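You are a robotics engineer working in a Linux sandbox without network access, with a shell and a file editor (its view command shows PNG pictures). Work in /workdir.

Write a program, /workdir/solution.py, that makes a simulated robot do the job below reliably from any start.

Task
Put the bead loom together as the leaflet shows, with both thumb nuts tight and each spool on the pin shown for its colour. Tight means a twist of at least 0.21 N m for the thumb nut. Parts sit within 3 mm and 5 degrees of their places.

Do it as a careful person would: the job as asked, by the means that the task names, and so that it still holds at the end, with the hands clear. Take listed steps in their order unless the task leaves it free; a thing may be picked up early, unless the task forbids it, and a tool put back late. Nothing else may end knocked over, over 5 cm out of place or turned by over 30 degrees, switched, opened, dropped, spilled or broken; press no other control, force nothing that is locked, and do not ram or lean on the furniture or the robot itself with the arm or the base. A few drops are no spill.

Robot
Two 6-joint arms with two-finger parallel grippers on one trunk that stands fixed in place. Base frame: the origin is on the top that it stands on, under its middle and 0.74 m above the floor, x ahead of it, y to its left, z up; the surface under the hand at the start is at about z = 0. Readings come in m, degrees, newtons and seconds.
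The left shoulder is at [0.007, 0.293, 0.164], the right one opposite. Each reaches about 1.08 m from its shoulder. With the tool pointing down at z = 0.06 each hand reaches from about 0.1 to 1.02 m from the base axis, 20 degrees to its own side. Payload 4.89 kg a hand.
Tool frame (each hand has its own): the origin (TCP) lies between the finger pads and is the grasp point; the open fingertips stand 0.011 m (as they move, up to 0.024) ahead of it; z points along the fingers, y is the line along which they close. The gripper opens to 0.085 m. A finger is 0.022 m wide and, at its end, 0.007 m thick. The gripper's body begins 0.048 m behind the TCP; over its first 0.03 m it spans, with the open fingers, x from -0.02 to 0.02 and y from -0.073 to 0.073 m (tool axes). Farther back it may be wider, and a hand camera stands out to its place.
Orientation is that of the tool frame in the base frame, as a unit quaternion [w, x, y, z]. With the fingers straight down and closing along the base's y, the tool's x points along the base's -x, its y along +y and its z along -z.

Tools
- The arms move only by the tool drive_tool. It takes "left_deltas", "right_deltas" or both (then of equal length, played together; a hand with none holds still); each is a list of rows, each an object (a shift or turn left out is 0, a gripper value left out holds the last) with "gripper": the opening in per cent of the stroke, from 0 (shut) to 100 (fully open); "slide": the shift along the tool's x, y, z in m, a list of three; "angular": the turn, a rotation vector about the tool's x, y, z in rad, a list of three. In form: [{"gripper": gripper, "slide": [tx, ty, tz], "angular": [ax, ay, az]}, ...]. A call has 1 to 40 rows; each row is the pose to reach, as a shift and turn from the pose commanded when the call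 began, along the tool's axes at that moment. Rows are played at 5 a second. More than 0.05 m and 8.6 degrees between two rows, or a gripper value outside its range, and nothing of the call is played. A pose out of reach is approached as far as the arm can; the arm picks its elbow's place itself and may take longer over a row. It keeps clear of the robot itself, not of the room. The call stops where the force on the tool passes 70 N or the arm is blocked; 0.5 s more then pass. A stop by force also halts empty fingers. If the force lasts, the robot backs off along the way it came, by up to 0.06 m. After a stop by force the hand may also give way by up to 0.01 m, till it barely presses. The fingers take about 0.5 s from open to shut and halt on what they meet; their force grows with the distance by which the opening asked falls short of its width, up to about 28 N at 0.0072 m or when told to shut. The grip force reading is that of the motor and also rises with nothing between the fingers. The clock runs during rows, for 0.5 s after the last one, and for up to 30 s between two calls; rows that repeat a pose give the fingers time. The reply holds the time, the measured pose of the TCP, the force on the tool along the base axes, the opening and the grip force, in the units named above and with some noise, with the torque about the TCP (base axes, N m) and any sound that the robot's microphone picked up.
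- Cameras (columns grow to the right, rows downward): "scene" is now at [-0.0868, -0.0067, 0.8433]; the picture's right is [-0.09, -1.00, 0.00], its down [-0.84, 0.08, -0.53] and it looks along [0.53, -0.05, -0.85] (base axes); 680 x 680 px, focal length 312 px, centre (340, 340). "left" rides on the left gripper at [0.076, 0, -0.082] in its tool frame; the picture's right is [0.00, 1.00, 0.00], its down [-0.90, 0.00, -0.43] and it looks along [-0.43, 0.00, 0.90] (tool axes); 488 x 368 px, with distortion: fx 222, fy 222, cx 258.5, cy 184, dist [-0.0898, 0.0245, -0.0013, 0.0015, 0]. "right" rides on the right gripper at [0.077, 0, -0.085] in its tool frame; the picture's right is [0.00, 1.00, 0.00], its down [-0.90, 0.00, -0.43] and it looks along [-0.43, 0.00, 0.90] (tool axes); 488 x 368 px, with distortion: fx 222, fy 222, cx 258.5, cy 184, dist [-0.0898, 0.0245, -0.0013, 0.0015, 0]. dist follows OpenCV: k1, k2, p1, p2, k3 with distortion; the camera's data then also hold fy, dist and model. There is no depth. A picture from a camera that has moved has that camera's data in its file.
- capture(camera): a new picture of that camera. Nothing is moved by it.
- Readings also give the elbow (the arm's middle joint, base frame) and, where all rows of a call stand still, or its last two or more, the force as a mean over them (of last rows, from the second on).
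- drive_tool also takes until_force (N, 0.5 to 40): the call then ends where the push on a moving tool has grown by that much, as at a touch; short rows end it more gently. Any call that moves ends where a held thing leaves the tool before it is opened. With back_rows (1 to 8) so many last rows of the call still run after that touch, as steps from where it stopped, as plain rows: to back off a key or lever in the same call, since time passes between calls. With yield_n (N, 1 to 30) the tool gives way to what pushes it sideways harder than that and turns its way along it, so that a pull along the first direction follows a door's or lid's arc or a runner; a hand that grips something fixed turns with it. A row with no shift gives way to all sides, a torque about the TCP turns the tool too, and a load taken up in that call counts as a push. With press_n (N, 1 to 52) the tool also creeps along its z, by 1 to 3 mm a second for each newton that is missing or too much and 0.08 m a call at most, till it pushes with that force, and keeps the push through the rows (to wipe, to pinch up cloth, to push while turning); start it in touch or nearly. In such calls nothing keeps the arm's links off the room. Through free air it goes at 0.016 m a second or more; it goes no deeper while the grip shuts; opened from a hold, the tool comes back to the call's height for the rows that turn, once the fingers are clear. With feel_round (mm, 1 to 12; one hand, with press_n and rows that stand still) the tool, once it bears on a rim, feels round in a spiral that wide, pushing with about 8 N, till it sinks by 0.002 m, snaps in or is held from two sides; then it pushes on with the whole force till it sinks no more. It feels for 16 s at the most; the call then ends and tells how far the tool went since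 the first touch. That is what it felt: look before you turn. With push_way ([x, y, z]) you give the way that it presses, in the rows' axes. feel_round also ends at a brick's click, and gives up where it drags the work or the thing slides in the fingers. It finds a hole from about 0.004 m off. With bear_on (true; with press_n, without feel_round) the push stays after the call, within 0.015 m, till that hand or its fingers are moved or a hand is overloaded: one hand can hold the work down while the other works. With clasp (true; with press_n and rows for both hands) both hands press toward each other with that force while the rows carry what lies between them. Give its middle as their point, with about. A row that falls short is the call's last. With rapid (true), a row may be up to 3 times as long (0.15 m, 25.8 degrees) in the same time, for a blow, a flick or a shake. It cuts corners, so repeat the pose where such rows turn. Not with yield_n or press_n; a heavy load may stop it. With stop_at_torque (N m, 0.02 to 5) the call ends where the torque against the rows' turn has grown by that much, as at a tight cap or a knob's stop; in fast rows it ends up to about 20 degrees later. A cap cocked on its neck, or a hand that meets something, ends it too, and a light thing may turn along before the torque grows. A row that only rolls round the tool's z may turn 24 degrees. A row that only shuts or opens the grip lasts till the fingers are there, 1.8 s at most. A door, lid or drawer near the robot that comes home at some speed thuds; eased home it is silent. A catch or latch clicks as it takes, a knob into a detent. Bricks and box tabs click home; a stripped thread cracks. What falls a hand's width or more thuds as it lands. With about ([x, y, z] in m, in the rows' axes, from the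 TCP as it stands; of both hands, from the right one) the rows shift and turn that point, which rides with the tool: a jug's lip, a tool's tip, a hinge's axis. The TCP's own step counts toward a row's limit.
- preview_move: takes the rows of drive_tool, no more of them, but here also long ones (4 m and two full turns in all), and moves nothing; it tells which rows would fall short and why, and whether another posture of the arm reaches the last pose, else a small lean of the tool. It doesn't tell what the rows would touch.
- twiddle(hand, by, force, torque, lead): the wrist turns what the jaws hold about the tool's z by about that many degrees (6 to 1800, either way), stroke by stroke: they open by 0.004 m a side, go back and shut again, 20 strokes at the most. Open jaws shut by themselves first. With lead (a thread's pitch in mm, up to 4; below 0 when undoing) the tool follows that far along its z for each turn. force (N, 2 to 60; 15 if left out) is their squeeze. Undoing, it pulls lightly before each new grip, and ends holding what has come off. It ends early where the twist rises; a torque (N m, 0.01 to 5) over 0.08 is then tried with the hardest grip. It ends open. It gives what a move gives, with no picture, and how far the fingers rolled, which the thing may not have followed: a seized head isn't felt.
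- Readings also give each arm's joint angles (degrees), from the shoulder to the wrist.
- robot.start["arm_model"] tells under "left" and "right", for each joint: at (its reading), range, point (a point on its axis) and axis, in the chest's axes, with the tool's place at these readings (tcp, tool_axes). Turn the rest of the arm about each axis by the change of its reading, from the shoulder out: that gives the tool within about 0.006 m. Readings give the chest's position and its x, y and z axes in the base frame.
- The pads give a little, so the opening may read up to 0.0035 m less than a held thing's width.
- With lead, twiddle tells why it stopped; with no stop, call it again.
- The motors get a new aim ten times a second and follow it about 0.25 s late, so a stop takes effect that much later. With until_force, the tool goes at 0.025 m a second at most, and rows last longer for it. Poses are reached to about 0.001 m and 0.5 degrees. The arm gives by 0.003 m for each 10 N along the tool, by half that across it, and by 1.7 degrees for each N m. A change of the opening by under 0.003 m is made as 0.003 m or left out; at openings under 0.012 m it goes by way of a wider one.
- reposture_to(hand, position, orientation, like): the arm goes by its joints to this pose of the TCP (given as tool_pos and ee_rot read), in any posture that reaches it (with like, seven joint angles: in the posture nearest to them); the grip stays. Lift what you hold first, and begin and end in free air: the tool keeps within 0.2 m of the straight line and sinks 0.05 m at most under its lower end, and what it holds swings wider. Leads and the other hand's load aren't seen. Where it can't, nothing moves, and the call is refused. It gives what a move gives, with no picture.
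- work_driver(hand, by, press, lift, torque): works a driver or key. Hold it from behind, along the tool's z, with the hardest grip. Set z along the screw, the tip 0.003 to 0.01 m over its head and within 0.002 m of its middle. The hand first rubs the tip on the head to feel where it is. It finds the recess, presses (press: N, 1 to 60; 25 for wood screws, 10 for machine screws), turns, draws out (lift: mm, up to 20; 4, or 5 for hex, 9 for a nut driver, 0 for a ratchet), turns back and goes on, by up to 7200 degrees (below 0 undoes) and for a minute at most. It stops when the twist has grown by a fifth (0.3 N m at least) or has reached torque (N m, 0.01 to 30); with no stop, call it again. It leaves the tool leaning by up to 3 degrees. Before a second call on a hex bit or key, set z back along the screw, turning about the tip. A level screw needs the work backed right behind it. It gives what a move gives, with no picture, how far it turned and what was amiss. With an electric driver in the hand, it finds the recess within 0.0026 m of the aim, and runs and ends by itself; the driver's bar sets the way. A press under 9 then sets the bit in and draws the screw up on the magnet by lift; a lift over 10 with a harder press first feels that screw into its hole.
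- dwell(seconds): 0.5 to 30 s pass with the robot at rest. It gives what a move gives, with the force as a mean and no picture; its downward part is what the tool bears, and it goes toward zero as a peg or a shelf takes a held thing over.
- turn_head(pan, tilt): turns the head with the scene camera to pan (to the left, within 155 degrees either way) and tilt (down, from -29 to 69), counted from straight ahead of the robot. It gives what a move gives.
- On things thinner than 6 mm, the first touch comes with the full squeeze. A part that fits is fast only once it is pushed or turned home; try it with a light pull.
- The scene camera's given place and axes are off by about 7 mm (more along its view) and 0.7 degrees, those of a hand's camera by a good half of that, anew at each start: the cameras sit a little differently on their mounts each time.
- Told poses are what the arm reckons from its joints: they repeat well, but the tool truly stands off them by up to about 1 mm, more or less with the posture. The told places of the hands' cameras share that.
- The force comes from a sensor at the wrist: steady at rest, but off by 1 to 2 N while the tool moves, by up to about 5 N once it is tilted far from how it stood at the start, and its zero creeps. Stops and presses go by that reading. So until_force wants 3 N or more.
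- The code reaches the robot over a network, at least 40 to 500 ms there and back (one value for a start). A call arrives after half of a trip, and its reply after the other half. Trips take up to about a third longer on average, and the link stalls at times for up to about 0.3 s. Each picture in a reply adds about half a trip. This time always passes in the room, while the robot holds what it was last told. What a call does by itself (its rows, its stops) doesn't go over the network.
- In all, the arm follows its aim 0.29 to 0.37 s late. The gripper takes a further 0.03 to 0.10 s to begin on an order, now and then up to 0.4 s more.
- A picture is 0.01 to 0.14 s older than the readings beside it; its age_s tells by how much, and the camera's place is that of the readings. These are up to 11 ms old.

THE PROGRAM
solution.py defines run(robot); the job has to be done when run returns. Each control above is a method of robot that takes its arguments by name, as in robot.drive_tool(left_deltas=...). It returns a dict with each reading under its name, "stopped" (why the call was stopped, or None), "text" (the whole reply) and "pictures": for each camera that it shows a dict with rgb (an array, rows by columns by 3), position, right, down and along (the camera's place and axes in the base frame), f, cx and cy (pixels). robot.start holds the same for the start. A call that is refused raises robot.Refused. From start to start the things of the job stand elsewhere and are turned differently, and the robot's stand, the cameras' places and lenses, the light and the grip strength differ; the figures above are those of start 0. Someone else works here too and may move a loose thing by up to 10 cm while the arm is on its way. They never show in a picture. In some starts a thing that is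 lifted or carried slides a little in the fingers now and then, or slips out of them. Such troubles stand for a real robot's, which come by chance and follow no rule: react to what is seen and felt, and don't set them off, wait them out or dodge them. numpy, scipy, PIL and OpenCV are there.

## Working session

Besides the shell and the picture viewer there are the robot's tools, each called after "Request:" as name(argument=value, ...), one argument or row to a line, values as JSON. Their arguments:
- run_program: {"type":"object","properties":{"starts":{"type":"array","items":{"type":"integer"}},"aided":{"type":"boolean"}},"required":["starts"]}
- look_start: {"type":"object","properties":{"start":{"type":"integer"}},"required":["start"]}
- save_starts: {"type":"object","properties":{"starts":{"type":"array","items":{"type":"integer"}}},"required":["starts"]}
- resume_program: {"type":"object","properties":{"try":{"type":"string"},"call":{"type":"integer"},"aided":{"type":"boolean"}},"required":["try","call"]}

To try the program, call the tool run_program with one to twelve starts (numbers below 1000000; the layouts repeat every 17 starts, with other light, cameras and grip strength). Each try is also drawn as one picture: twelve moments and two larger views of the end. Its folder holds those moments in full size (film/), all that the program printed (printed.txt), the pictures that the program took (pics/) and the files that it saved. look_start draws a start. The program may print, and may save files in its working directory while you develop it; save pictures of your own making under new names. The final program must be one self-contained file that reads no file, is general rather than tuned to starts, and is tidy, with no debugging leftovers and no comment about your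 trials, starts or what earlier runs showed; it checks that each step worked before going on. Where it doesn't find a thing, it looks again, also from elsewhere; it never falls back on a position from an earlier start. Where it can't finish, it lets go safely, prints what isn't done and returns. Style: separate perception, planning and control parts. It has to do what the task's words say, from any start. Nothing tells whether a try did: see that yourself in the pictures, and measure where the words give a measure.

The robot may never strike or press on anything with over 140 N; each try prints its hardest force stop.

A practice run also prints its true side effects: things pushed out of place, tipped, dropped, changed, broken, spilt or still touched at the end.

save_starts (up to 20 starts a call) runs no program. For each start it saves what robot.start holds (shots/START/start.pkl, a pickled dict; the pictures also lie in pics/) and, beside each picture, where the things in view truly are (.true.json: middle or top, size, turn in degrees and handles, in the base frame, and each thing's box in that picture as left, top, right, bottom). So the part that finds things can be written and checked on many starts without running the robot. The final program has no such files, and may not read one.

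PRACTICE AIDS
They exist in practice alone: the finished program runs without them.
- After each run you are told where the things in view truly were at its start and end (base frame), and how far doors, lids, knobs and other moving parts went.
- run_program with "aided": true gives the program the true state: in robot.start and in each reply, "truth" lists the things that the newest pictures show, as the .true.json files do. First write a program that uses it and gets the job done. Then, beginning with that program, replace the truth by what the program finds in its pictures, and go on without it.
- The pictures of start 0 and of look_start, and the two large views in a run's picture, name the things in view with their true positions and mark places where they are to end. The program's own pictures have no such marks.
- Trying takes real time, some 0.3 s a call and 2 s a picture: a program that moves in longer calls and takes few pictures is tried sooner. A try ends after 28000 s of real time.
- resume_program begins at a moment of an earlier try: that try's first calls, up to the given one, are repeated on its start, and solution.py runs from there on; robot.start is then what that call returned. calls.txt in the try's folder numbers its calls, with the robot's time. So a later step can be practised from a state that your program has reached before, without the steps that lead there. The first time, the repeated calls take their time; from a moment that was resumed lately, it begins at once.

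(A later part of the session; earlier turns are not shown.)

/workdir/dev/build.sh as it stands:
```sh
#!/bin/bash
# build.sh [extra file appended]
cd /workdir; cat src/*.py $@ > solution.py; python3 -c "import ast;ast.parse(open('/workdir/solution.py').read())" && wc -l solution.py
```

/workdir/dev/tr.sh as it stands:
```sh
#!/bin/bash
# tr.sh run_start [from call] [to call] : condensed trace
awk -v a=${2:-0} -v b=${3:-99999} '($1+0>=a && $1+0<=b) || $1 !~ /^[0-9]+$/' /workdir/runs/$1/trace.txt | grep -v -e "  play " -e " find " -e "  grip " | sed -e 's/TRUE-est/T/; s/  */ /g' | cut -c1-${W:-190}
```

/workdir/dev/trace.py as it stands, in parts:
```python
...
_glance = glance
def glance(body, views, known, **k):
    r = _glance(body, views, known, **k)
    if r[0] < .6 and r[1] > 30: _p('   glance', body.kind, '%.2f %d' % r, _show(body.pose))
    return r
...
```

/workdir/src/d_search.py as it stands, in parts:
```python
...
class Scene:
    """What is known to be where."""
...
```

Request:
run_program(
  starts=[17,19,20,21,23,24,25,26,27,29,32,33],
  aided=true,
)

```text
start 17: the program ran to its end; ended at 87 s after 42 calls; force stops 0; side effects: none; picture: runs/013_start17/film.png
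truly, at the start (base frame, m): loom bed middle [0.289, -0.037, 0.024], turned -97.0 degrees; end frame middle [0.349, 0.228, 0.044], turned 87.0 degrees; warp roller middle [0.214, 0.333, 0.02], turned 92.0 degrees; spring comb middle [0.335, 0.38, 0.025], turned -90.0 degrees; thread spool middle [0.224, 0.284, 0.027], turned -96.0 degrees; end frame middle [0.335, -0.292, 0.044], turned 0.0 degrees; warp roller middle [0.335, -0.384, 0.021], turned -90.0 degrees; spring comb middle [0.335, -0.45, 0.025], turned -90.0 degrees; thread spool middle [0.223, -0.335, 0.027], turned -90.0 degrees; bead dish middle [0.213, -0.393, 0.019], turned -166.0 degrees; thumb nut middle [0.223, 0.205, 0.017], turned 90.0 degrees; thumb nut middle [0.255, -0.29, 0.017], turned 90.0 degrees; leaflet middle [0.52, -0.035, 0.133], turned -90.0 degrees; parts board middle [0.295, -0.36, 0.009], turned -90.0 degrees; parts board middle [0.295, 0.29, 0.009], turned -90.0 degrees
truly, at the end (base frame, m): loom bed middle [0.289, -0.037, 0.024], turned -97.0 degrees; end frame middle [0.349, 0.228, 0.044], turned 87.0 degrees; warp roller middle [0.214, 0.333, 0.02], turned 92.0 degrees; spring comb middle [0.335, 0.38, 0.025], turned -90.0 degrees; thread spool middle [0.224, 0.284, 0.027], turned -96.0 degrees; end frame middle [0.335, -0.292, 0.044], turned 0.0 degrees; warp roller middle [0.335, -0.384, 0.021], turned -90.0 degrees; spring comb middle [0.335, -0.45, 0.025], turned -90.0 degrees; thread spool middle [0.223, -0.335, 0.027], turned -90.0 degrees; bead dish middle [0.213, -0.393, 0.019], turned -166.0 degrees; thumb nut middle [0.223, 0.205, 0.017], turned 90.0 degrees; thumb nut middle [0.255, -0.29, 0.017], turned 90.0 degrees; parts board middle [0.295, -0.36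, 0.009], turned -90.0 degrees; parts board middle [0.295, 0.29, 0.009], turned -90.0 degrees; leaflet middle [0.52, -0.035, 0.133], turned -90.0 degrees
CRASH TypeError('glance() takes 3 positional arguments but 4 were given')

start 19: the program ran to its end; ended at 74 s after 42 calls; force stops 0; side effects: none; picture: runs/013_start19/film.png
truly, at the start (base frame, m): loom bed middle [0.27, 0.01, 0.024], turned -110.0 degrees; end frame middle [0.385, 0.272, 0.044], turned 0.0 degrees; warp roller middle [0.385, 0.364, 0.021], turned -90.0 degrees; spring comb middle [0.385, 0.43, 0.025], turned -90.0 degrees; thread spool middle [0.264, 0.275, 0.027], turned -75.0 degrees; end frame middle [0.385, -0.242, 0.044], turned 0.0 degrees; warp roller middle [0.385, -0.334, 0.021], turned -90.0 degrees; spring comb middle [0.385, -0.4, 0.025], turned -90.0 degrees; thread spool middle [0.261, -0.311, 0.027], turned 119.0 degrees; bead dish middle [0.279, -0.372, 0.019], turned -90.0 degrees; thumb nut middle [0.279, 0.38, 0.017], turned 75.0 degrees; thumb nut middle [0.298, -0.213, 0.017], turned 21.0 degrees; leaflet middle [0.577, 0.009, 0.133], turned -89.0 degrees; parts board middle [0.345, -0.31, 0.009], turned -90.0 degrees; parts board middle [0.345, 0.34, 0.009], turned -90.0 degrees
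truly, at the end (base frame, m): loom bed middle [0.27, 0.01, 0.024], turned -110.0 degrees; end frame middle [0.385, 0.272, 0.044], turned 0.0 degrees; warp roller middle [0.385, 0.364, 0.021], turned -90.0 degrees; spring comb middle [0.385, 0.43, 0.025], turned -90.0 degrees; thread spool middle [0.264, 0.275, 0.027], turned -75.0 degrees; end frame middle [0.385, -0.242, 0.044], turned 0.0 degrees; warp roller middle [0.385, -0.334, 0.021], turned -90.0 degrees; spring comb middle [0.385, -0.4, 0.025], turned -90.0 degrees; thread spool middle [0.261, -0.311, 0.027], turned 119.0 degrees; bead dish middle [0.279, -0.372, 0.019], turned -90.0 degrees; thumb nut middle [0.279, 0.38, 0.017], turned 75.0 degrees; thumb nut middle [0.298, -0.213, 0.017], turned 21.0 degrees; parts board middle [0.345, -0.31, 0.009], turned -90.0 degrees; parts board middle [0.345, 0.34, 0.009], turned -90.0 degrees; leaflet middle [0.577, 0.009, 0.133], turned -89.0 degrees
CRASH TypeError('glance() takes 3 positional arguments but 4 were given')

start 20: the program ran to its end; ended at 68 s after 42 calls; force stops 0; side effects: none; picture: runs/013_start20/film.png
truly, at the start (base frame, m): loom bed middle [0.281, 0.016, 0.024], turned -53.0 degrees; end frame middle [0.406, 0.291, 0.044], turned -99.0 degrees; warp roller middle [0.242, 0.389, 0.02], turned -60.0 degrees; spring comb middle [0.385, 0.43, 0.025], turned -90.0 degrees; thread spool middle [0.243, 0.317, 0.027], turned -55.0 degrees; end frame middle [0.378, -0.26, 0.044], turned -3.0 degrees; warp roller middle [0.373, -0.351, 0.021], turned -93.0 degrees; spring comb middle [0.369, -0.417, 0.025], turned -93.0 degrees; thread spool middle [0.263, -0.296, 0.027], turned -93.0 degrees; bead dish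 middle [0.265, -0.383, 0.019], turned -93.0 degrees; thumb nut middle [0.309, 0.228, 0.017], turned 32.0 degrees; thumb nut middle [0.267, -0.236, 0.017], turned 87.0 degrees; leaflet middle [0.575, -0.024, 0.133], turned -91.0 degrees; parts board middle [0.334, -0.325, 0.009], turned -93.0 degrees; parts board middle [0.345, 0.34, 0.009], turned -90.0 degrees; leaflet middle [0.569, -0.315, 0.813], turned -90.0 degrees
truly, at the end (base frame, m): loom bed middle [0.281, 0.016, 0.024], turned -53.0 degrees; end frame middle [0.406, 0.291, 0.044], turned -99.0 degrees; warp roller middle [0.242, 0.389, 0.02], turned -60.0 degrees; spring comb middle [0.385, 0.43, 0.025], turned -90.0 degrees; thread spool middle [0.243, 0.317, 0.027], turned -55.0 degrees; end frame middle [0.378, -0.26, 0.044], turned -3.0 degrees; warp roller middle [0.373, -0.351, 0.021], turned -93.0 degrees; spring comb middle [0.369, -0.417, 0.025], turned -93.0 degrees; thread spool middle [0.263, -0.296, 0.027], turned -93.0 degrees; bead dish middle [0.265, -0.383, 0.019], turned -93.0 degrees; thumb nut middle [0.309, 0.228, 0.017], turned 32.0 degrees; thumb nut middle [0.267, -0.236, 0.017], turned 87.0 degrees; parts board middle [0.334, -0.325, 0.009], turned -93.0 degrees; parts board middle [0.345, 0.34, 0.009], turned -90.0 degrees; leaflet middle [0.575, -0.024, 0.133], turned -91.0 degrees
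CRASH TypeError('glance() takes 3 positional arguments but 4 were given')

start 21: the program ran to its end; ended at 78 s after 42 calls; force stops 0; side effects: none; picture: runs/013_start21/film.png
truly, at the start (base frame, m): loom bed middle [0.171, 0.065, 0.024], turned 104.0 degrees; end frame middle [0.286, 0.322, 0.044], turned 0.0 degrees; warp roller middle [0.286, 0.414, 0.021], turned -90.0 degrees; spring comb middle [0.286, 0.48, 0.025], turned -90.0 degrees; thread spool middle [0.184, 0.46, 0.027], turned 97.0 degrees; end frame middle [0.285, -0.192, 0.044], turned 0.0 degrees; warp roller middle [0.285, -0.284, 0.021], turned -90.0 degrees; spring comb middle [0.285, -0.35, 0.025], turned -90.0 degrees; thread spool middle [0.16, -0.225, 0.027], turned -72.0 degrees; bead dish middle [0.179, -0.322, 0.019], turned -90.0 degrees; thumb nut middle [0.312, 0.198, 0.008], turned 123.0 degrees; thumb nut middle [0.191, -0.16, 0.017], turned -55.0 degrees; leaflet middle [0.47, 0.065, 0.133], turned -90.0 degrees; parts board middle [0.245, -0.26, 0.009], turned -90.0 degrees; parts board middle [0.246, 0.39, 0.009], turned -90.0 degrees
truly, at the end (base frame, m): loom bed middle [0.171, 0.065, 0.024], turned 104.0 degrees; end frame middle [0.286, 0.322, 0.044], turned 0.0 degrees; warp roller middle [0.286, 0.414, 0.021], turned -90.0 degrees; spring comb middle [0.286, 0.48, 0.025], turned -90.0 degrees; thread spool middle [0.184, 0.46, 0.027], turned 97.0 degrees; end frame middle [0.285, -0.192, 0.044], turned 0.0 degrees; warp roller middle [0.285, -0.284, 0.021], turned -90.0 degrees; spring comb middle [0.285, -0.35, 0.025], turned -90.0 degrees; thread spool middle [0.16, -0.225, 0.027], turned -72.0 degrees; bead dish middle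 [0.179, -0.322, 0.019], turned -90.0 degrees; thumb nut middle [0.312, 0.198, 0.008], turned 123.0 degrees; thumb nut middle [0.191, -0.16, 0.017], turned -55.0 degrees; parts board middle [0.245, -0.26, 0.009], turned -90.0 degrees; parts board middle [0.246, 0.39, 0.009], turned -90.0 degrees; leaflet middle [0.47, 0.065, 0.133], turned -90.0 degrees
CRASH TypeError('glance() takes 3 positional arguments but 4 were given')

start 23: the program ran to its end; ended at 84 s after 42 calls; force stops 0; side effects: none; picture: runs/013_start23/film.png
truly, at the start (base frame, m): loom bed middle [0.268, -0.026, 0.024], turned -94.0 degrees; end frame middle [0.335, 0.222, 0.044], turned 0.0 degrees; warp roller middle [0.335, 0.314, 0.021], turned -90.0 degrees; spring comb middle [0.335, 0.38, 0.025], turned -90.0 degrees; thread spool middle [0.191, 0.357, 0.027], turned 172.0 degrees; end frame middle [0.359, -0.281, 0.044], turned -81.0 degrees; warp roller middle [0.335, -0.384, 0.021], turned -90.0 degrees; spring comb middle [0.335, -0.45, 0.025], turned -90.0 degrees; thread spool middle [0.226, -0.353, 0.027], turned -102.0 degrees; bead dish middle [0.229, -0.422, 0.019], turned -90.0 degrees; thumb nut middle [0.196, 0.263, 0.017], turned 167.0 degrees; leaflet middle [0.529, -0.032, 0.133], turned -89.0 degrees; parts board middle [0.295, -0.36, 0.009], turned -90.0 degrees
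truly, at the end (base frame, m): loom bed middle [0.268, -0.026, 0.024], turned -94.0 degrees; end frame middle [0.335, 0.222, 0.044], turned 0.0 degrees; warp roller middle [0.335, 0.314, 0.021], turned -90.0 degrees; spring comb middle [0.335, 0.38, 0.025], turned -90.0 degrees; thread spool middle [0.191, 0.357, 0.027], turned 172.0 degrees; end frame middle [0.359, -0.281, 0.044], turned -81.0 degrees; warp roller middle [0.335, -0.384, 0.021], turned -90.0 degrees; spring comb middle [0.335, -0.45, 0.025], turned -90.0 degrees; thread spool middle [0.226, -0.353, 0.027], turned -102.0 degrees; bead dish middle [0.229, -0.422, 0.019], turned -90.0 degrees; thumb nut middle [0.196, 0.263, 0.017], turned 167.0 degrees; thumb nut middle [0.207, -0.242, 0.017], turned -127.0 degrees; parts board middle [0.295, -0.36, 0.009], turned -90.0 degrees; parts board middle [0.295, 0.29, 0.009], turned -90.0 degrees; leaflet middle [0.529, -0.032, 0.133], turned -89.0 degrees
CRASH TypeError('glance() takes 3 positional arguments but 4 were given')

start 24: the program ran to its end; ended at 69 s after 42 calls; force stops 0; side effects: none; picture: runs/013_start24/film.png
truly, at the start (base frame, m): loom bed middle [0.232, -0.035, 0.024], turned -87.0 degrees; end frame middle [0.285, 0.222, 0.044], turned 0.0 degrees; warp roller middle [0.285, 0.314, 0.021], turned -90.0 degrees; spring comb middle [0.285, 0.38, 0.025], turned -90.0 degrees; thread spool middle [0.18, 0.324, 0.027], turned 76.0 degrees; end frame middle [0.286, -0.292, 0.044], turned 0.0 degrees; warp roller middle [0.322, -0.425, 0.02], turned 94.0 degrees; spring comb middle [0.286, -0.45, 0.025], turned -90.0 degrees; thread spool middle [0.196, -0.359, 0.027], turned -113.0 degrees;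 thumb nut middle [0.15, 0.256, 0.017], turned 135.0 degrees; thumb nut middle [0.188, -0.287, 0.017], turned -178.0 degrees; leaflet middle [0.481, -0.022, 0.133], turned -90.0 degrees; parts board middle [0.246, -0.36, 0.009], turned -90.0 degrees; parts board middle [0.245, 0.29, 0.009], turned -90.0 degrees
truly, at the end (base frame, m): loom bed middle [0.232, -0.035, 0.024], turned -87.0 degrees; end frame middle [0.285, 0.222, 0.044], turned 0.0 degrees; warp roller middle [0.285, 0.314, 0.021], turned -90.0 degrees; spring comb middle [0.285, 0.38, 0.025], turned -90.0 degrees; thread spool middle [0.18, 0.324, 0.027], turned 76.0 degrees; end frame middle [0.286, -0.292, 0.044], turned 0.0 degrees; warp roller middle [0.322, -0.425, 0.02], turned 94.0 degrees; spring comb middle [0.286, -0.45, 0.025], turned -90.0 degrees; thread spool middle [0.196, -0.359, 0.027], turned -113.0 degrees; bead dish middle [0.18, -0.422, 0.019], turned -90.0 degrees; thumb nut middle [0.15, 0.256, 0.017], turned 135.0 degrees; thumb nut middle [0.188, -0.287, 0.017], turned -178.0 degrees; parts board middle [0.246, -0.36, 0.009], turned -90.0 degrees; parts board middle [0.245, 0.29, 0.009], turned -90.0 degrees; leaflet middle [0.481, -0.022, 0.133], turned -90.0 degrees
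CRASH TypeError('glance() takes 3 positional arguments but 4 were given')

start 25: the program ran to its end; ended at 78 s after 42 calls; force stops 0; side effects: none; picture: runs/013_start25/film.png
truly, at the start (base frame, m): loom bed middle [0.281, -0.074, 0.024], turned -89.0 degrees; end frame middle [0.383, 0.182, 0.044], turned 1.0 degrees; warp roller middle [0.273, 0.272, 0.02], turned 89.0 degrees; spring comb middle [0.38, 0.34, 0.025], turned -89.0 degrees; thread spool middle [0.308, 0.313, 0.027], turned 3.0 degrees; end frame middle [0.385, -0.342, 0.044], turned 0.0 degrees; warp roller middle [0.385, -0.434, 0.021], turned -90.0 degrees; spring comb middle [0.385, -0.5, 0.025], turned -90.0 degrees; thread spool middle [0.3, -0.403, 0.027], turned -101.0 degrees; bead dish middle [0.273, -0.46, 0.019], turned 76.0 degrees; thumb nut middle [0.42, 0.071, 0.008], turned 79.0 degrees; thumb nut middle [0.25, -0.305, 0.017], turned 134.0 degrees; parts board middle [0.345, -0.41, 0.009], turned -90.0 degrees; leaflet middle [0.574, -0.079, 0.133], turned -90.0 degrees; parts board middle [0.341, 0.249, 0.009], turned -89.0 degrees
truly, at the end (base frame, m): loom bed middle [0.281, -0.074, 0.024], turned -89.0 degrees; end frame middle [0.383, 0.182, 0.044], turned 1.0 degrees; warp roller middle [0.273, 0.272, 0.02], turned 89.0 degrees; spring comb middle [0.38, 0.34, 0.025], turned -89.0 degrees; thread spool middle [0.308, 0.313, 0.027], turned 3.0 degrees; end frame middle [0.385, -0.342, 0.044], turned 0.0 degrees; warp roller middle [0.385, -0.434, 0.021], turned -90.0 degrees; spring comb middle [0.385, -0.5, 0.025], turned -90.0 degrees; thread spool middle [0.3, -0.403, 0.027], turned -101.0 degrees; bead dish middle [0.273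, -0.46, 0.019], turned 76.0 degrees; thumb nut middle [0.42, 0.071, 0.008], turned 79.0 degrees; thumb nut middle [0.25, -0.305, 0.017], turned 134.0 degrees; parts board middle [0.345, -0.41, 0.009], turned -90.0 degrees; leaflet middle [0.574, -0.079, 0.133], turned -90.0 degrees; parts board middle [0.341, 0.249, 0.009], turned -89.0 degrees; club t-shirt middle [0.292, 0.689, 0.04], its own corners (two of the hem, then the upper outer ends) [[0.28, 0.725, 0.006], [0.266, 0.701, 0.006], [0.31, 0.617, 0.005], [0.226, 0.792, 0.005]], the middle of its top edge [0.319, 0.746, 0.008], 19% lying open
CRASH TypeError('glance() takes 3 positional arguments but 4 were given')

start 26: the program ran to its end; ended at 76 s after 42 calls; force stops 0; side effects: none; picture: runs/013_start26/film.png
truly, at the start (base frame, m): loom bed middle [0.27, 0.053, 0.024], turned -84.0 degrees; end frame middle [0.335, 0.322, 0.044], turned 0.0 degrees; warp roller middle [0.335, 0.414, 0.021], turned -90.0 degrees; spring comb middle [0.335, 0.48, 0.025], turned -90.0 degrees; thread spool middle [0.23, 0.421, 0.027], turned 160.0 degrees; end frame middle [0.371, -0.215, 0.044], turned -172.0 degrees; warp roller middle [0.331, -0.289, 0.021], turned -87.0 degrees; spring comb middle [0.335, -0.355, 0.025], turned -87.0 degrees; thread spool middle [0.381, -0.072, 0.018], turned 48.0 degrees; bead dish middle [0.227, -0.333, 0.019], turned -87.0 degrees; thumb nut middle [0.228, 0.331, 0.017], turned -103.0 degrees; thumb nut middle [0.225, -0.195, 0.017], turned -61.0 degrees; leaflet middle [0.52, 0.065, 0.133], turned -90.0 degrees; parts board middle [0.289, -0.268, 0.009], turned -87.0 degrees; parts board middle [0.295, 0.39, 0.009], turned -90.0 degrees
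truly, at the end (base frame, m): loom bed middle [0.27, 0.053, 0.024], turned -84.0 degrees; end frame middle [0.335, 0.322, 0.044], turned 0.0 degrees; warp roller middle [0.335, 0.414, 0.021], turned -90.0 degrees; spring comb middle [0.335, 0.48, 0.025], turned -90.0 degrees; thread spool middle [0.23, 0.421, 0.027], turned 160.0 degrees; end frame middle [0.371, -0.215, 0.044], turned -172.0 degrees; warp roller middle [0.331, -0.289, 0.021], turned -87.0 degrees; spring comb middle [0.335, -0.355, 0.025], turned -87.0 degrees; thread spool middle [0.381, -0.072, 0.018], turned 48.0 degrees; bead dish middle [0.227, -0.333, 0.019], turned -87.0 degrees; thumb nut middle [0.228, 0.331, 0.017], turned -103.0 degrees; thumb nut middle [0.225, -0.195, 0.017], turned -61.0 degrees; parts board middle [0.289, -0.268, 0.009], turned -87.0 degrees; parts board middle [0.295, 0.39, 0.009], turned -90.0 degrees; leaflet middle [0.52, 0.065, 0.133], turned -90.0 degrees
CRASH TypeError('glance() takes 3 positional arguments but 4 were given')

start 27: the program ran to its end; ended at 118 s after 79 calls; force stops 0; side effects: none; picture: runs/013_start27/film.png
truly, at the start (base frame, m): loom bed middle [0.321, -0.095, 0.024], turned 94.0 degrees; end frame middle [0.423, 0.173, 0.044], turned 169.0 degrees; warp roller middle [0.432, 0.263, 0.021], turned -89.0 degrees; spring comb middle [0.431, 0.329, 0.025], turned -89.0 degrees; thread spool middle [0.346, 0.307, 0.027], turned 49.0 degrees; end frame middle [0.435, -0.342, 0.044], turned 0.0 degrees; warp roller middle [0.438, -0.47, 0.021], turned -87.0 degrees; spring comb middle [0.435, -0.5, 0.025], turned -90.0 degrees; thread spool middle [0.357, -0.381, 0.027], turned 79.0 degrees; bead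 dish middle [0.329, -0.472, 0.019], turned -90.0 degrees; thumb nut middle [0.313, 0.246, 0.017], turned 6.0 degrees; thumb nut middle [0.349, -0.322, 0.017], turned 111.0 degrees; leaflet middle [0.621, -0.036, 0.133], turned -91.0 degrees; parts board middle [0.395, -0.41, 0.009], turned -90.0 degrees; parts board middle [0.393, 0.238, 0.009], turned -89.0 degrees
truly, at the end (base frame, m): loom bed middle [0.321, -0.095, 0.024], turned 94.0 degrees; end frame middle [0.423, 0.173, 0.044], turned 169.0 degrees; warp roller middle [0.432, 0.263, 0.021], turned -89.0 degrees; spring comb middle [0.431, 0.329, 0.025], turned -89.0 degrees; thread spool middle [0.346, 0.307, 0.027], turned 49.0 degrees; end frame middle [0.435, -0.342, 0.044], turned 0.0 degrees; warp roller middle [0.438, -0.47, 0.021], turned -87.0 degrees; spring comb middle [0.435, -0.5, 0.025], turned -90.0 degrees; thread spool middle [0.357, -0.381, 0.027], turned 79.0 degrees; bead dish middle [0.329, -0.472, 0.019], turned -90.0 degrees; thumb nut middle [0.313, 0.246, 0.017], turned 6.0 degrees; thumb nut middle [0.349, -0.322, 0.017], turned 111.0 degrees; parts board middle [0.395, -0.41, 0.009], turned -90.0 degrees; parts board middle [0.393, 0.238, 0.009], turned -89.0 degrees; leaflet middle [0.621, -0.036, 0.133], turned -91.0 degrees; club t-shirt middle [0.342, 0.689, 0.04], its own corners (two of the hem, then the upper outer ends) [[0.33, 0.725, 0.006], [0.316, 0.701, 0.006], [0.36, 0.617, 0.005], [0.276, 0.792, 0.005]], the middle of its top edge [0.369, 0.746, 0.008], 19% lying open
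CRASH TypeError('glance() takes 3 positional arguments but 4 were given')

start 29: the program ran to its end; ended at 69 s after 42 calls; force stops 0; side effects: none; picture: runs/013_start29/film.png
truly, at the start (base frame, m): loom bed middle [0.255, -0.024, 0.024], turned 103.0 degrees; end frame middle [0.301, 0.216, 0.044], turned 176.0 degrees; warp roller middle [0.335, 0.314, 0.021], turned -90.0 degrees; spring comb middle [0.335, 0.38, 0.025], turned -90.0 degrees; thread spool middle [0.209, 0.216, 0.027], turned 157.0 degrees; end frame middle [0.335, -0.292, 0.044], turned 0.0 degrees; warp roller middle [0.335, -0.384, 0.021], turned -90.0 degrees; spring comb middle [0.335, -0.45, 0.025], turned -90.0 degrees; thread spool middle [0.236, -0.35, 0.027], turned 70.0 degrees; bead dish middle [0.205, -0.422, 0.019], turned -3.0 degrees; thumb nut middle [0.243, 0.348, 0.017], turned -124.0 degrees; thumb nut middle [0.206, -0.232, 0.013], turned -34.0 degrees; leaflet middle [0.526, -0.053, 0.133], turned -90.0 degrees; parts board middle [0.295, -0.36, 0.009], turned -90.0 degrees; leaflet middle [0.519, -0.365, 0.813], turned -90.0 degrees; parts board middle [0.295, 0.29, 0.009], turned -90.0 degrees
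truly, at the end (base frame, m): loom bed middle [0.255, -0.024, 0.024], turned 103.0 degrees; end frame middle [0.301, 0.216, 0.044], turned 176.0 degrees; warp roller middle [0.335, 0.314, 0.021], turned -90.0 degrees; spring comb middle [0.335, 0.38, 0.025], turned -90.0 degrees; thread spool middle [0.209, 0.216, 0.027], turned 157.0 degrees; end frame middle [0.335, -0.292, 0.044], turned 0.0 degrees; warp roller middle [0.335, -0.384, 0.021], turned -90.0 degrees; spring comb middle [0.335, -0.45, 0.025], turned -90.0 degrees; thread spool middle [0.236, -0.35, 0.027], turned 70.0 degrees; bead dish middle [0.205, -0.422, 0.019], turned -3.0 degrees; thumb nut middle [0.243, 0.348, 0.017], turned -124.0 degrees; thumb nut middle [0.206, -0.232, 0.013], turned -34.0 degrees; parts board middle [0.295, -0.36, 0.009], turned -90.0 degrees; parts board middle [0.295, 0.29, 0.009], turned -90.0 degrees; leaflet middle [0.526, -0.053, 0.133], turned -90.0 degrees
CRASH TypeError('glance() takes 3 positional arguments but 4 were given')

start 32: the program ran to its end; ended at 73 s after 42 calls; force stops 0; side effects: none; picture: runs/013_start32/film.png
truly, at the start (base frame, m): loom bed middle [0.24, -0.103, 0.024], turned -130.0 degrees; end frame middle [0.335, 0.172, 0.044], turned 0.0 degrees; warp roller middle [0.335, 0.264, 0.021], turned -90.0 degrees; spring comb middle [0.335, 0.33, 0.025], turned -90.0 degrees; thread spool middle [0.247, 0.086, 0.013], turned -6.0 degrees; end frame middle [0.335, -0.342, 0.044], turned 0.0 degrees; warp roller middle [0.335, -0.434, 0.021], turned -90.0 degrees; spring comb middle [0.335, -0.5, 0.025], turned -90.0 degrees; thread spool middle [0.242, -0.387, 0.027], turned -23.0 degrees; bead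 dish middle [0.229, -0.472, 0.019], turned -90.0 degrees; thumb nut middle [0.227, 0.282, 0.017], turned 75.0 degrees; thumb nut middle [0.202, -0.319, 0.017], turned 58.0 degrees; leaflet middle [0.526, -0.1, 0.133], turned -89.0 degrees; parts board middle [0.295, -0.41, 0.009], turned -90.0 degrees
truly, at the end (base frame, m): loom bed middle [0.24, -0.103, 0.024], turned -130.0 degrees; end frame middle [0.335, 0.172, 0.044], turned 0.0 degrees; warp roller middle [0.335, 0.264, 0.021], turned -90.0 degrees; spring comb middle [0.335, 0.33, 0.025], turned -90.0 degrees; thread spool middle [0.247, 0.086, 0.013], turned -6.0 degrees; end frame middle [0.335, -0.342, 0.044], turned 0.0 degrees; warp roller middle [0.335, -0.434, 0.021], turned -90.0 degrees; spring comb middle [0.335, -0.5, 0.025], turned -90.0 degrees; thread spool middle [0.242, -0.387, 0.027], turned -23.0 degrees; bead dish middle [0.229, -0.472, 0.019], turned -90.0 degrees; thumb nut middle [0.227, 0.282, 0.017], turned 75.0 degrees; thumb nut middle [0.202, -0.319, 0.017], turned 58.0 degrees; parts board middle [0.295, -0.41, 0.009], turned -90.0 degrees; leaflet middle [0.526, -0.1, 0.133], turned -89.0 degrees; parts board middle [0.295, 0.24, 0.009], turned -90.0 degrees; club t-shirt middle [0.242, 0.689, 0.04], its own corners (two of the hem, then the upper outer ends) [[0.23, 0.725, 0.006], [0.216, 0.701, 0.006], [0.26, 0.617, 0.005], [0.176, 0.792, 0.005]], the middle of its top edge [0.269, 0.746, 0.008], 19% lying open
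CRASH TypeError('glance() takes 3 positional arguments but 4 were given')

start 33: the program ran to its end; ended at 83 s after 42 calls; force stops 0; side effects: none; picture: runs/013_start33/film.png
truly, at the start (base frame, m): loom bed middle [0.235, 0.021, 0.024], turned -84.0 degrees; end frame middle [0.335, 0.272, 0.044], turned 0.0 degrees; warp roller middle [0.335, 0.364, 0.021], turned -90.0 degrees; spring comb middle [0.335, 0.43, 0.025], turned -90.0 degrees; thread spool middle [0.372, 0.146, 0.018], turned 57.0 degrees; end frame middle [0.335, -0.242, 0.044], turned 0.0 degrees; warp roller middle [0.335, -0.334, 0.021], turned -90.0 degrees; spring comb middle [0.335, -0.4, 0.025], turned -90.0 degrees; thread spool middle [0.24, -0.288, 0.027], turned -135.0 degrees; bead dish middle [0.229, -0.372, 0.019], turned -90.0 degrees; thumb nut middle [0.239, 0.313, 0.017], turned 1.0 degrees; thumb nut middle [0.23, -0.205, 0.017], turned -53.0 degrees; leaflet middle [0.525, 0.015, 0.133], turned -90.0 degrees; parts board middle [0.295, -0.31, 0.009], turned -90.0 degrees; parts board middle [0.295, 0.34, 0.009], turned -90.0 degrees
truly, at the end (base frame, m): loom bed middle [0.235, 0.021, 0.024], turned -84.0 degrees; end frame middle [0.335, 0.272, 0.044], turned 0.0 degrees; warp roller middle [0.335, 0.364, 0.021], turned -90.0 degrees; spring comb middle [0.335, 0.43, 0.025], turned -90.0 degrees; thread spool middle [0.372, 0.146, 0.018], turned 57.0 degrees; end frame middle [0.335, -0.242, 0.044], turned 0.0 degrees; warp roller middle [0.335, -0.334, 0.021], turned -90.0 degrees; spring comb middle [0.335, -0.4, 0.025], turned -90.0 degrees; thread spool middle [0.24, -0.288, 0.027], turned -135.0 degrees; bead dish middle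 [0.229, -0.372, 0.019], turned -90.0 degrees; thumb nut middle [0.239, 0.313, 0.017], turned 1.0 degrees; thumb nut middle [0.23, -0.205, 0.017], turned -53.0 degrees; parts board middle [0.295, -0.31, 0.009], turned -90.0 degrees; parts board middle [0.295, 0.34, 0.009], turned -90.0 degrees; leaflet middle [0.525, 0.015, 0.133], turned -90.0 degrees
CRASH TypeError('glance() takes 3 positional arguments but 4 were given')
```

```bash
cd /workdir; sed -i 's/def glance(body, views, known, \*\*k):/def glance(body, views, known, *a):/; s/r = _glance(body, views, known, \*\*k)/r = _glance(body, views, known, *a)/' dev/trace.py; dev/build.sh dev/trace.py
```

```text
2012 solution.py
```

Request:
run_program(
  starts=[21,24,32],
  aided=true,
)

```text
start 21: the program ran to its end; ended at 997 s after 440 calls; force stops 0; side effects: none; picture: runs/014_start21/film.png
truly, at the start (base frame, m): loom bed middle [0.171, 0.065, 0.024], turned 104.0 degrees; end frame middle [0.286, 0.322, 0.044], turned 0.0 degrees; warp roller middle [0.286, 0.414, 0.021], turned -90.0 degrees; spring comb middle [0.286, 0.48, 0.025], turned -90.0 degrees; thread spool middle [0.184, 0.46, 0.027], turned 97.0 degrees; end frame middle [0.285, -0.192, 0.044], turned 0.0 degrees; warp roller middle [0.285, -0.284, 0.021], turned -90.0 degrees; spring comb middle [0.285, -0.35, 0.025], turned -90.0 degrees; thread spool middle [0.16, -0.225, 0.027], turned -72.0 degrees; bead dish middle [0.179, -0.322, 0.019], turned -90.0 degrees; thumb nut middle [0.312, 0.198, 0.008], turned 123.0 degrees; thumb nut middle [0.191, -0.16, 0.017], turned -55.0 degrees; leaflet middle [0.47, 0.065, 0.133], turned -90.0 degrees; parts board middle [0.245, -0.26, 0.009], turned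 -90.0 degrees; parts board middle [0.246, 0.39, 0.009], turned -90.0 degrees
truly, at the end (base frame, m): loom bed middle [0.179, 0.061, 0.024], turned 103.0 degrees; end frame middle [0.154, 0.173, 0.053], turned 102.0 degrees; warp roller middle [0.148, 0.204, 0.068], turned -78.0 degrees; spring comb middle [0.153, 0.18, 0.088], turned 102.0 degrees; thread spool middle [0.136, 0.09, 0.036], turned 61.0 degrees; end frame middle [0.205, -0.052, 0.053], turned -77.0 degrees; warp roller middle [0.212, -0.082, 0.068], turned -77.0 degrees; spring comb middle [0.206, -0.058, 0.088], turned 103.0 degrees; thread spool middle [0.152, 0.017, 0.036], turned 164.0 degrees; thumb nut middle [0.16, 0.144, 0.036], turned -63.0 degrees; thumb nut middle [0.197, -0.022, 0.036], turned 157.0 degrees; parts board middle [0.247, 0.39, 0.009], turned -90.0 degrees; parts board middle [0.245, -0.26, 0.009], turned -90.0 degrees; leaflet middle [0.47, 0.065, 0.133], turned -90.0 degrees
The loom is put together.

start 24: the program ran to its end; ended at 1221 s after 611 calls; force stops 0; side effects: none; picture: runs/014_start24/film.png
truly, at the start (base frame, m): loom bed middle [0.232, -0.035, 0.024], turned -87.0 degrees; end frame middle [0.285, 0.222, 0.044], turned 0.0 degrees; warp roller middle [0.285, 0.314, 0.021], turned -90.0 degrees; spring comb middle [0.285, 0.38, 0.025], turned -90.0 degrees; thread spool middle [0.18, 0.324, 0.027], turned 76.0 degrees; end frame middle [0.286, -0.292, 0.044], turned 0.0 degrees; warp roller middle [0.322, -0.425, 0.02], turned 94.0 degrees; spring comb middle [0.286, -0.45, 0.025], turned -90.0 degrees; thread spool middle [0.196, -0.359, 0.027], turned -113.0 degrees; thumb nut middle [0.15, 0.256, 0.017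], turned 135.0 degrees; thumb nut middle [0.188, -0.287, 0.017], turned -178.0 degrees; leaflet middle [0.481, -0.022, 0.133], turned -90.0 degrees; parts board middle [0.246, -0.36, 0.009], turned -90.0 degrees; parts board middle [0.245, 0.29, 0.009], turned -90.0 degrees
truly, at the end (base frame, m): loom bed middle [0.235, -0.036, 0.024], turned -88.0 degrees; end frame middle [0.231, 0.079, 0.053], turned 93.0 degrees; warp roller middle [0.229, 0.11, 0.068], turned -87.0 degrees; spring comb middle [0.265, 0.353, 0.012], turned 86.0 degrees; thread spool middle [0.273, -0.073, 0.036], turned -154.0 degrees; end frame middle [0.24, -0.151, 0.053], turned -88.0 degrees; warp roller middle [0.242, -0.182, 0.068], turned 92.0 degrees; spring comb middle [0.24, -0.158, 0.088], turned 92.0 degrees; thread spool middle [0.27, 0.003, 0.036], turned 86.0 degrees; bead dish middle [0.211, -0.038, 0.028], turned -22.0 degrees; thumb nut middle [0.232, 0.049, 0.036], turned 118.0 degrees; thumb nut middle [0.239, -0.121, 0.036], turned -177.0 degrees; parts board middle [0.246, -0.361, 0.009], turned -90.0 degrees; parts board middle [0.246, 0.291, 0.009], turned -90.0 degrees; leaflet middle [0.481, -0.022, 0.133], turned -90.0 degrees
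Not done: left comb

start 32: the program ran to its end; ended at 812 s after 438 calls; force stops 0; side effects: none; picture: runs/014_start32/film.png
truly, at the start (base frame, m): loom bed middle [0.24, -0.103, 0.024], turned -130.0 degrees; end frame middle [0.335, 0.172, 0.044], turned 0.0 degrees; warp roller middle [0.335, 0.264, 0.021], turned -90.0 degrees; spring comb middle [0.335, 0.33, 0.025], turned -90.0 degrees; thread spool middle [0.247, 0.086, 0.013], turned -6.0 degrees; end frame middle [0.335, -0.342, 0.044], turned 0.0 degrees; warp roller middle [0.335, -0.434, 0.021], turned -90.0 degrees; spring comb middle [0.335, -0.5, 0.025], turned -90.0 degrees; thread spool middle [0.242, -0.387, 0.027], turned -23.0 degrees; bead dish middle [0.229, -0.472, 0.019], turned -90.0 degrees; thumb nut middle [0.227, 0.282, 0.017], turned 75.0 degrees; thumb nut middle [0.202, -0.319, 0.017], turned 58.0 degrees; leaflet middle [0.526, -0.1, 0.133], turned -89.0 degrees; parts board middle [0.295, -0.41, 0.009], turned -90.0 degrees
truly, at the end (base frame, m): loom bed middle [0.238, -0.103, 0.024], turned -131.0 degrees; end frame middle [0.313, -0.016, 0.053], turned 49.0 degrees; warp roller middle [0.334, 0.008, 0.068], turned -131.0 degrees; spring comb middle [0.318, -0.011, 0.088], turned -131.0 degrees; thread spool middle [0.241, -0.155, 0.036], turned 120.0 degrees; end frame middle [0.163, -0.189, 0.053], turned -131.0 degrees; warp roller middle [0.142, -0.212, 0.068], turned -131.0 degrees; spring comb middle [0.159, -0.194, 0.088], turned 49.0 degrees; thread spool middle [0.29, -0.097, 0.036], turned -3.0 degrees; bead dish middle [0.22, -0.086, 0.028], turned 64.0 degrees; thumb nut middle [0.294, -0.038, 0.036], turned -78.0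 degrees; thumb nut middle [0.17, -0.167, 0.042], turned 93.0 degrees; parts board middle [0.293, -0.41, 0.009], turned -90.0 degrees; parts board middle [0.295, 0.241, 0.009], turned -90.0 degrees; leaflet middle [0.526, -0.1, 0.133], turned -89.0 degrees; club t-shirt middle [0.242, 0.689, 0.04], its own corners (two of the hem, then the upper outer ends) [[0.23, 0.725, 0.006], [0.216, 0.701, 0.006], [0.26, 0.617, 0.005], [0.176, 0.792, 0.005]], the middle of its top edge [0.269, 0.746, 0.008], 19% lying open
Not done: right thumb nut
```

```bash
cd /workdir; for r in 21 24 32; do echo "== $r"; grep -e MISHAP -e CRASH -e PREVIEW -e SOUND -e FEEL -e "## fill" runs/014_start$r/trace.txt | sed 's/  */ /g; s/## fill //' | cut -c1-110 | awk '{printf "%s; ", $0} END{print ""}'; done
```

```text
== 21
 39 45 left end frame;  60 103 right end frame;  84 144 right thumb nut; 165 344 left thumb nut; 260 580 left roller; 282 618 right roller; 306 670 right comb; 324 726 FEEL ['the left tool went since the first touch: [-0.0005, 0.0003, -0.0002]']; 331 734 left comb; 351 789 FEEL ['the right tool went since the first touch: [0.0011, 0.0008, -0.0002]']; 358 797 red spool; 360 804 MISHAP the right arm was stopped: stopped in row 4 (right hand): the arm was blocked (forearm on somet; 381 846 blue spool; 404 908 bead dish; 421 969 FEEL ['the right tool went since the first touch: [0.0004, -0.0057, -0.0029]']; 
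== 24
 39 39 right end frame;  60 92 left end frame;  84 131 left thumb nut; 101 178 FEEL ['the left tool went since the first touch: [0.0011, -0.004, -0.0032]']; 168 334 right thumb nut; 252 527 right roller; 259 538 MISHAP there is no room to grip the roller that way; 259 538 right roller; 281 579 left roller; 304 615 left comb; 310 624 MISHAP the comb is not where it was; 320 636 left comb; 332 656 SOUND ['heard: thud']; 332 656 MISHAP the left arm was stopped: stopped in row 14 (left hand): the held thing left the tool; the comm; 341 665 left comb; 341 665 MISHAP the comb cannot be gripped where it lies; 350 680 left comb; 350 680 MISHAP the comb cannot be gripped where it lies; 359 694 left comb; 359 694 MISHAP the comb cannot be gripped where it lies; 368 707 left comb; 368 707 MISHAP the comb cannot be gripped where it lies; 377 720 left comb; 377 720 MISHAP the comb cannot be gripped where it lies; 386 734 left comb; 386 734 MISHAP the comb cannot be gripped where it lies; 395 747 right comb; 403 758 MISHAP the comb is not where it was; 413 769 right comb; 419 780 MISHAP the comb is not where it was; 429 790 right comb; 452 834 red spool; 467 876 FEEL it sank and bears again, or is held from two sides; the com ['the right tool went since the first; 475 884 blue spool; 488 916 MISHAP the blue lies oddly in the fingers; 505 940 blue spool; 524 977 FEEL it sank and bears again, or is held from two sides; the com ['the right tool went since the first; 532 985 bead dish; 535 1003 MISHAP the dish is not where it was; 535 1003 bead dish; 538 1018 MISHAP the dish is not where it was; 538 1018 bead dish; 541 1034 MISHAP the dish is not where it was; 541 1034 bead dish; 544 1048 MISHAP the dish is not where it was; 544 1048 bead dish; 547 1071 MISHAP the dish is not where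 it was; 547 1071 bead dish; 550 1094 MISHAP the dish is not where it was; 550 1094 bead dish; 560 1143 MISHAP the dish lies oddly in the fingers; 563 1147 MISHAP the dish lies oddly in the fingers; 566 1151 MISHAP the dish lies oddly in the fingers; 579 1166 bead dish; 
== 32
 39 38 right end frame;  61 102 left end frame;  84 136 left thumb nut; 166 327 right thumb nut; 190 365 MISHAP the nut did not stay as it was set down; 199 375 right thumb nut; 199 375 MISHAP the nut cannot be gripped where it lies; 208 393 right thumb nut; 208 393 MISHAP the nut cannot be gripped where it lies; 217 409 right thumb nut; 217 409 MISHAP the nut cannot be gripped where it lies; 226 424 right thumb nut; 226 424 MISHAP the nut cannot be gripped where it lies; 235 440 right thumb nut; 235 440 MISHAP the nut cannot be gripped where it lies; 244 454 right thumb nut; 244 454 MISHAP the nut cannot be gripped where it lies; 253 469 right thumb nut; 253 469 MISHAP the nut cannot be gripped where it lies; 262 484 right roller; 283 521 left roller; 306 557 left comb; 327 593 right comb; 346 630 FEEL it sank and bears again, or is held from two sides; the com ['the right tool went since the first; 353 636 red spool; 375 683 blue spool; 399 730 bead dish; 419 787 FEEL ['the right tool went since the first touch: [-0.0035, 0.0023, -0.0046]']; 
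```

```bash
cd /workdir; awk '$1>=352 && $1<=366' runs/014_start21/trace.txt | sed 's/  */ /g' | cut -c1-330; grep -n "^ *360" runs/014_start21/calls.txt | cut -c1-600; W=220 dev/tr.sh 014_start21 306 351; W=220 dev/tr.sh 014_start21 404 440
```

```text
352 789 track True ['0.70/108', '0.82/155', '0.93/43'] bed [0.32 -0.73 0.05|0.0 -0.0 0.4] seat [-0.33 1.67 0.02|0.0 0.0 0.2] TRUE-est [-1. -0.3 -0.3] yaw 105.0 tilt 0
352 789 sight comb 0.53/51 load [-0.00 0.00 0.00|0.0 0.0 0.0] TRUE-est [ 0.8 -0.5 0.4] yaw 105.0 tilt 0
353 792 grip 22 -> 22.0 F [ 0.7 -0.1 0.5] 0.0
354 793 play r 4 {} (208.3,-52.2,153.0 y-164.9 t0.4) e [-0.02 -0.05 -0.5 ] F [0.2 0.1 0.4] Tz -0.01 op 22.0 
354 793 ## check left comb
357 797 play r 8 {'rapid': True} (218.4,-88.9,196.0 y-75.1 t10.4) e [ 0.2 -0.06 -0.15] F [-0.8 -0.2 0.2] Tz -0.04 op 85.1 
358 797 track True ['0.96/150', '0.86/173', '0.93/84'] bed [-0.27 -0.38 -0.05|0.0 -0.0 -0.1] seat [0.43 0.02 -0.18|0.0 -0.1 0.1] TRUE-est [-1.5 -0.2 -0.3] yaw 105.0 tilt 0
358 797 settle2 comb 0.84 251 [0.13 -0.27 -0.03|0.0 0.0 -0.1] (208.9,-53.0,72.5 y-75.0 t0.1) TRUE-est [ 0.1 0. -0.2] yaw 105.0 tilt 0
358 797 ## fill red spool
358 797 plan red (160.8,-225.4,27.2 y-0.0 t0.0) -> (152.5,19.2,36.5 y104.9 t0.1) cost 1.4 g0.3 take (165.0,-222.9,45.6 y-150.0 t15.0) put (152.5,14.3,54.9 y89.9 t14.9) op 43/43 4.3s
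360 804 play r 5 {'rapid': True} (185.1,-190.9,158.8 y-65.1 t1.3) e [ 0.25 -0.36 0.12] F [0.3 0.2 0.3] Tz 0.00 op 85.1 stopped in row..mething outside); the commanded pose is now the measured one
360 804 MISHAP the right arm was stopped: stopped in row 4 (right hand): the arm was blocked (forearm on something outside); the commanded pose is now the measured one
362 807 play r 11 {'rapid': True} (174.9,-216.9,88.9 y-149.9 t15.0) e [-0.1 0.1 -0.08] F [ 0.8 0.9 -0.4] Tz 0.01 op 42.9 
363 807 settle1 red 1.00 86 [0.44 0.70 0.01|-0.0 -0.0 0.1] (160.8,-224.5,27.3 y30.1 t0.0) TRUE-est [-0.8 -0.5 -0.3] yaw -72.0 tilt 0
364 809 play r 2 {} (173.9,-217.4,81.3 y-150.5 t15.0) e [ 0.25 -0.01 -0.07] F [0.4 0.9 0.9] Tz 0.01 op 42.9 
365 812 play r 10 {'until_force': 5} (164.7,-221.8,45.7 y-149.9 t15.0) e [-0.04 0.14 0. ] F [0.4 1.1 0.1] Tz 0.02 op 42.9 
366 814 grip 0 -> 26.4 F [-0.2 0.9 0.1] 23.4
360:360 803.9 s drive_tool
306 670 track True ['0.87/126', '1.00/55', '0.76/240'] bed [-0.17 0.27 -0.01|0.0 0.0 0.0] seat [-0.22 0.23 -0.06|0.0 0.0 0.1] T [-0.5 -0.1 -0.2] yaw 105.0 tilt 0
306 670 settle2 roller 0.78 315 [-0.34 -1.09 -0.00|-0.0 0.0 0.1] (139.7,207.5,68.2 y104.7 t0.1) T [-0.7 0.5 -0.2] yaw -75.0 tilt 9
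306 670 ## fill right comb
306 670 plan comb (287.1,480.2,8.8 y90.6 t0.0) -> (144.6,183.2,72.2 y104.7 t0.1) cost 0.3 g0.0 take (287.1,480.2,46.2 y0.6 t0.0) put (144.6,183.2,109.7 y-165.3 t0.1) op 22/22 0.0s
312 681 settle2 comb 0.57 294 [-0.04 -0.14 -0.03|0.0 0.0 -0.7] (286.9,480.3,8.7 y-90.1 t0.0) T [-0.9 -0.3 0.6] yaw -90.0 tilt 0
320 699 track True ['0.93/156', '0.98/102', '0.79/163'] bed [-0.55 -0.30 -0.04|0.0 0.0 -0.0] seat [-0.32 -0.34 -0.06|-0.0 -0.0 -0.3] T [-0.9 0.3 -0.2] yaw 105.0 tilt 0
320 699 sight comb 0.40/52 load [0.00 -0.00 -0.00|0.0 0.0 -0.0] T [ 0. -0.3 -0.3] yaw 105.0 tilt 0
323 707 lower comb at [-0.14 -0.13 12.78]
324 726 FEEL ['the left tool went since the first touch: [-0.0005, 0.0003, -0.0002]']
324 726 felt at [-0.54 -0.13 -0.22] F [-1.6 -1.1 7.3] op 5.9
325 726 track True ['0.80/128', '1.00/77', '0.80/150'] bed [-0.71 -0.53 0.01|0.0 0.0 -0.0] seat [-0.68 -0.75 0.05|0.1 0.1 0.1] T [-1.6 0.9 -0.2] yaw 105.0 tilt 0
325 726 sight comb 0.34/44 load [0.00 -0.00 0.00|0.0 -0.0 -0.0] T [0.6 0.3 0.3] yaw 104.0 tilt 0
327 730 ## check right comb
331 734 track True ['0.95/159', '0.97/111', '0.77/181'] bed [0.09 0.27 0.08|0.0 0.0 0.1] seat [0.03 0.25 -0.00|-0.0 -0.2 -0.2] T [-1.4 0.9 -0.3] yaw 105.0 tilt 0
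331 734 settle2 comb 0.82 233 [0.97 -0.11 -0.05|-0.0 -0.0 0.8] (145.5,183.4,72.2 y105.1 t0.0) T [-0.5 -0.4 0.1] yaw 104.0 tilt 0
331 734 ## fill left comb
331 734 plan comb (286.2,-351.0,9.2 y90.7 t0.0) -> (207.4,-53.8,72.6 y-75.3 t0.1) cost 0.4 g0.0 take (286.2,-351.1,46.6 y0.7 t0.0) put (207.4,-53.7,110.1 y-165.3 t0.1) op 22/22 0.1s
339 745 settle2 comb 0.63 284 [-0.77 -0.19 0.02|-0.0 -0.0 0.5] (286.0,-350.3,9.2 y-88.8 t0.0) T [-1. 0.3 0.1] yaw -90.0 tilt 0
347 763 track True ['0.88/144', '0.81/165', '0.91/75'] bed [0.68 -0.21 -0.01|0.0 -0.0 -0.0] seat [-0.55 0.23 0.04|0.0 0.0 0.1] T [-1.4 0.2 -0.3] yaw 105.0 tilt 0
347 763 sight comb 0.54/59 load [0.00 -0.00 0.00|0.0 0.0 0.0] T [-0.2 -0.2 -0.4] yaw 104.0 tilt 0
350 770 lower comb at [-0.38 -0.35 13.94]
351 789 FEEL ['the right tool went since the first touch: [0.0011, 0.0008, -0.0002]']
351 789 felt at [ 0.72 0.75 -0.76] F [ 0.5 -0.2 4.4] op 5.9
404 908 track True ['0.37/70', '0.87/48', '0.71/198'] bed [0.18 0.62 -0.15|0.0 0.0 -0.1] seat [0.27 0.54 -0.16|0.0 0.0 -0.1] T [-0.6 0. -0.5] yaw 105.0 tilt 0
404 908 settle2 blue 0.87 221 [-0.17 -0.73 1.18|-1.8 0.8 -2.5] (133.9,92.5,37.9 y102.4 t1.9) T [-0.9 -0.5 -1.9] yaw 63.0 tilt 0
404 908 ## fill bead dish
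404 908 plan dish (179.5,-322.2,9.1 y-1.7 t0.0) -> (201.3,71.2,18.6 y104.8 t0.2) cost 4.5 g0.7 take (186.7,-310.5,42.9 y58.3 t30.0) put (214.7,74.8,52.5 y14.8 t30.1) op 64/64 2.7s
409 919 settle1 dish 0.96 156 [-1.34 -0.84 0.01|0.0 0.0 0.0] (179.5,-323.8,9.1 y58.3 t0.0) T [-0.5 1.8 -0.1] yaw -90.0 tilt 0
417 944 track True ['0.56/78', '0.87/111', '0.81/157'] bed [0.04 0.40 0.04|-0.0 -0.0 -0.0] seat [0.02 0.40 0.04|-0.0 -0.0 -0.0] T [-0.2 0.1 -0.6] yaw 105.0 tilt 0
417 944 sight dish 0.98/118 load [-1.05 -0.38 0.84|-0.1 0.5 0.0] T [ 1.5 0.3 -1.3] yaw -134.0 tilt 0
420 952 lower dish at [-0.99 0.11 3.21]
421 969 FEEL ['the right tool went since the first touch: [0.0004, -0.0057, -0.0029]']
421 969 felt at [-0.29 -5.49 0.21] F [3.1 3.9 3.3] op 47.3
422 969 track True ['0.45/75', '0.73/72', '0.80/103'] bed [-4.46 -1.70 0.13|-0.0 0.0 -2.2] seat [-5.38 -1.69 0.13|-0.0 0.0 -2.2] T [-1. -0. -0.7] yaw 103.0 tilt 0
422 969 sight dish 0.97/113 load [-0.32 -0.38 -0.19|0.0 0.6 0.1] T [ 1.4 0.8 -0.6] yaw -136.0 tilt 0
424 974 ## check bead dish
429 979 track True ['0.25/117', '0.77/155', '0.75/169'] bed [0.08 -0.23 -0.10|-0.0 -0.0 -0.1] seat [0.05 -0.22 -0.09|-0.0 -0.0 -0.1] T [-1.2 -0.1 -0.6] yaw 103.0 tilt 0
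429 979 settle2 dish 0.95 357 [-0.09 1.91 0.07|0.0 -0.0 -0.1] (202.3,66.0,18.8 y102.4 t0.1) T [-0.3 0. -0.8] yaw -136.0 tilt 0
429 979 ## inspect
438 991 settle3 roller 0.67 204 [0.76 1.48 0.01|-0.0 0.0 -0.3] (213.9,-82.3,68.8 y-77.7 t0.1) T [-1.9 0.3 -0.8] yaw -77.0 tilt 9
438 991 settle3 roller 0.64 259 [0.46 -0.03 -0.04|-0.0 0.0 0.1] (148.2,205.5,68.6 y102.6 t0.1) T [-0.2 -1.5 -0.6] yaw -78.0 tilt 9
438 991 settle3 comb 0.82 336 [0.11 0.43 0.02|-0.0 -0.0 0.7] (207.3,-57.5,72.8 y-76.7 t0.1) T [-1.4 -0.5 -0.5] yaw 103.0 tilt 0
438 991 settle3 comb 0.75 444 [-0.20 0.56 0.06|-0.0 -0.0 0.5] (153.2,180.4,72.7 y103.1 t0.1) T [-0.2 -0.4 -0.4] yaw 102.0 tilt 0
438 991 settle3 red 0.88 275 [0.26 0.38 0.03|-0.0 0.0 -0.4] (152.9,16.8,36.8 y102.2 t0.1) T [-0.9 0.2 -0.8] yaw 164.0 tilt 0
438 991 settle3 blue 0.92 294 [-0.34 0.12 0.02|-0.0 -0.0 0.6] (136.8,90.4,36.8 y103.2 t0.1) T [-0.8 -0.4 -0.8] yaw 61.0 tilt 0
438 991 settle3 dish 0.86 484 [-0.28 1.58 0.01|-0.0 -0.0 -0.0] (202.6,66.3,18.7 y102.6 t0.1) T [-0.6 -0.3 -0.7] yaw -136.0 tilt 0
438 991 ## stand_clear
440 996 END
```

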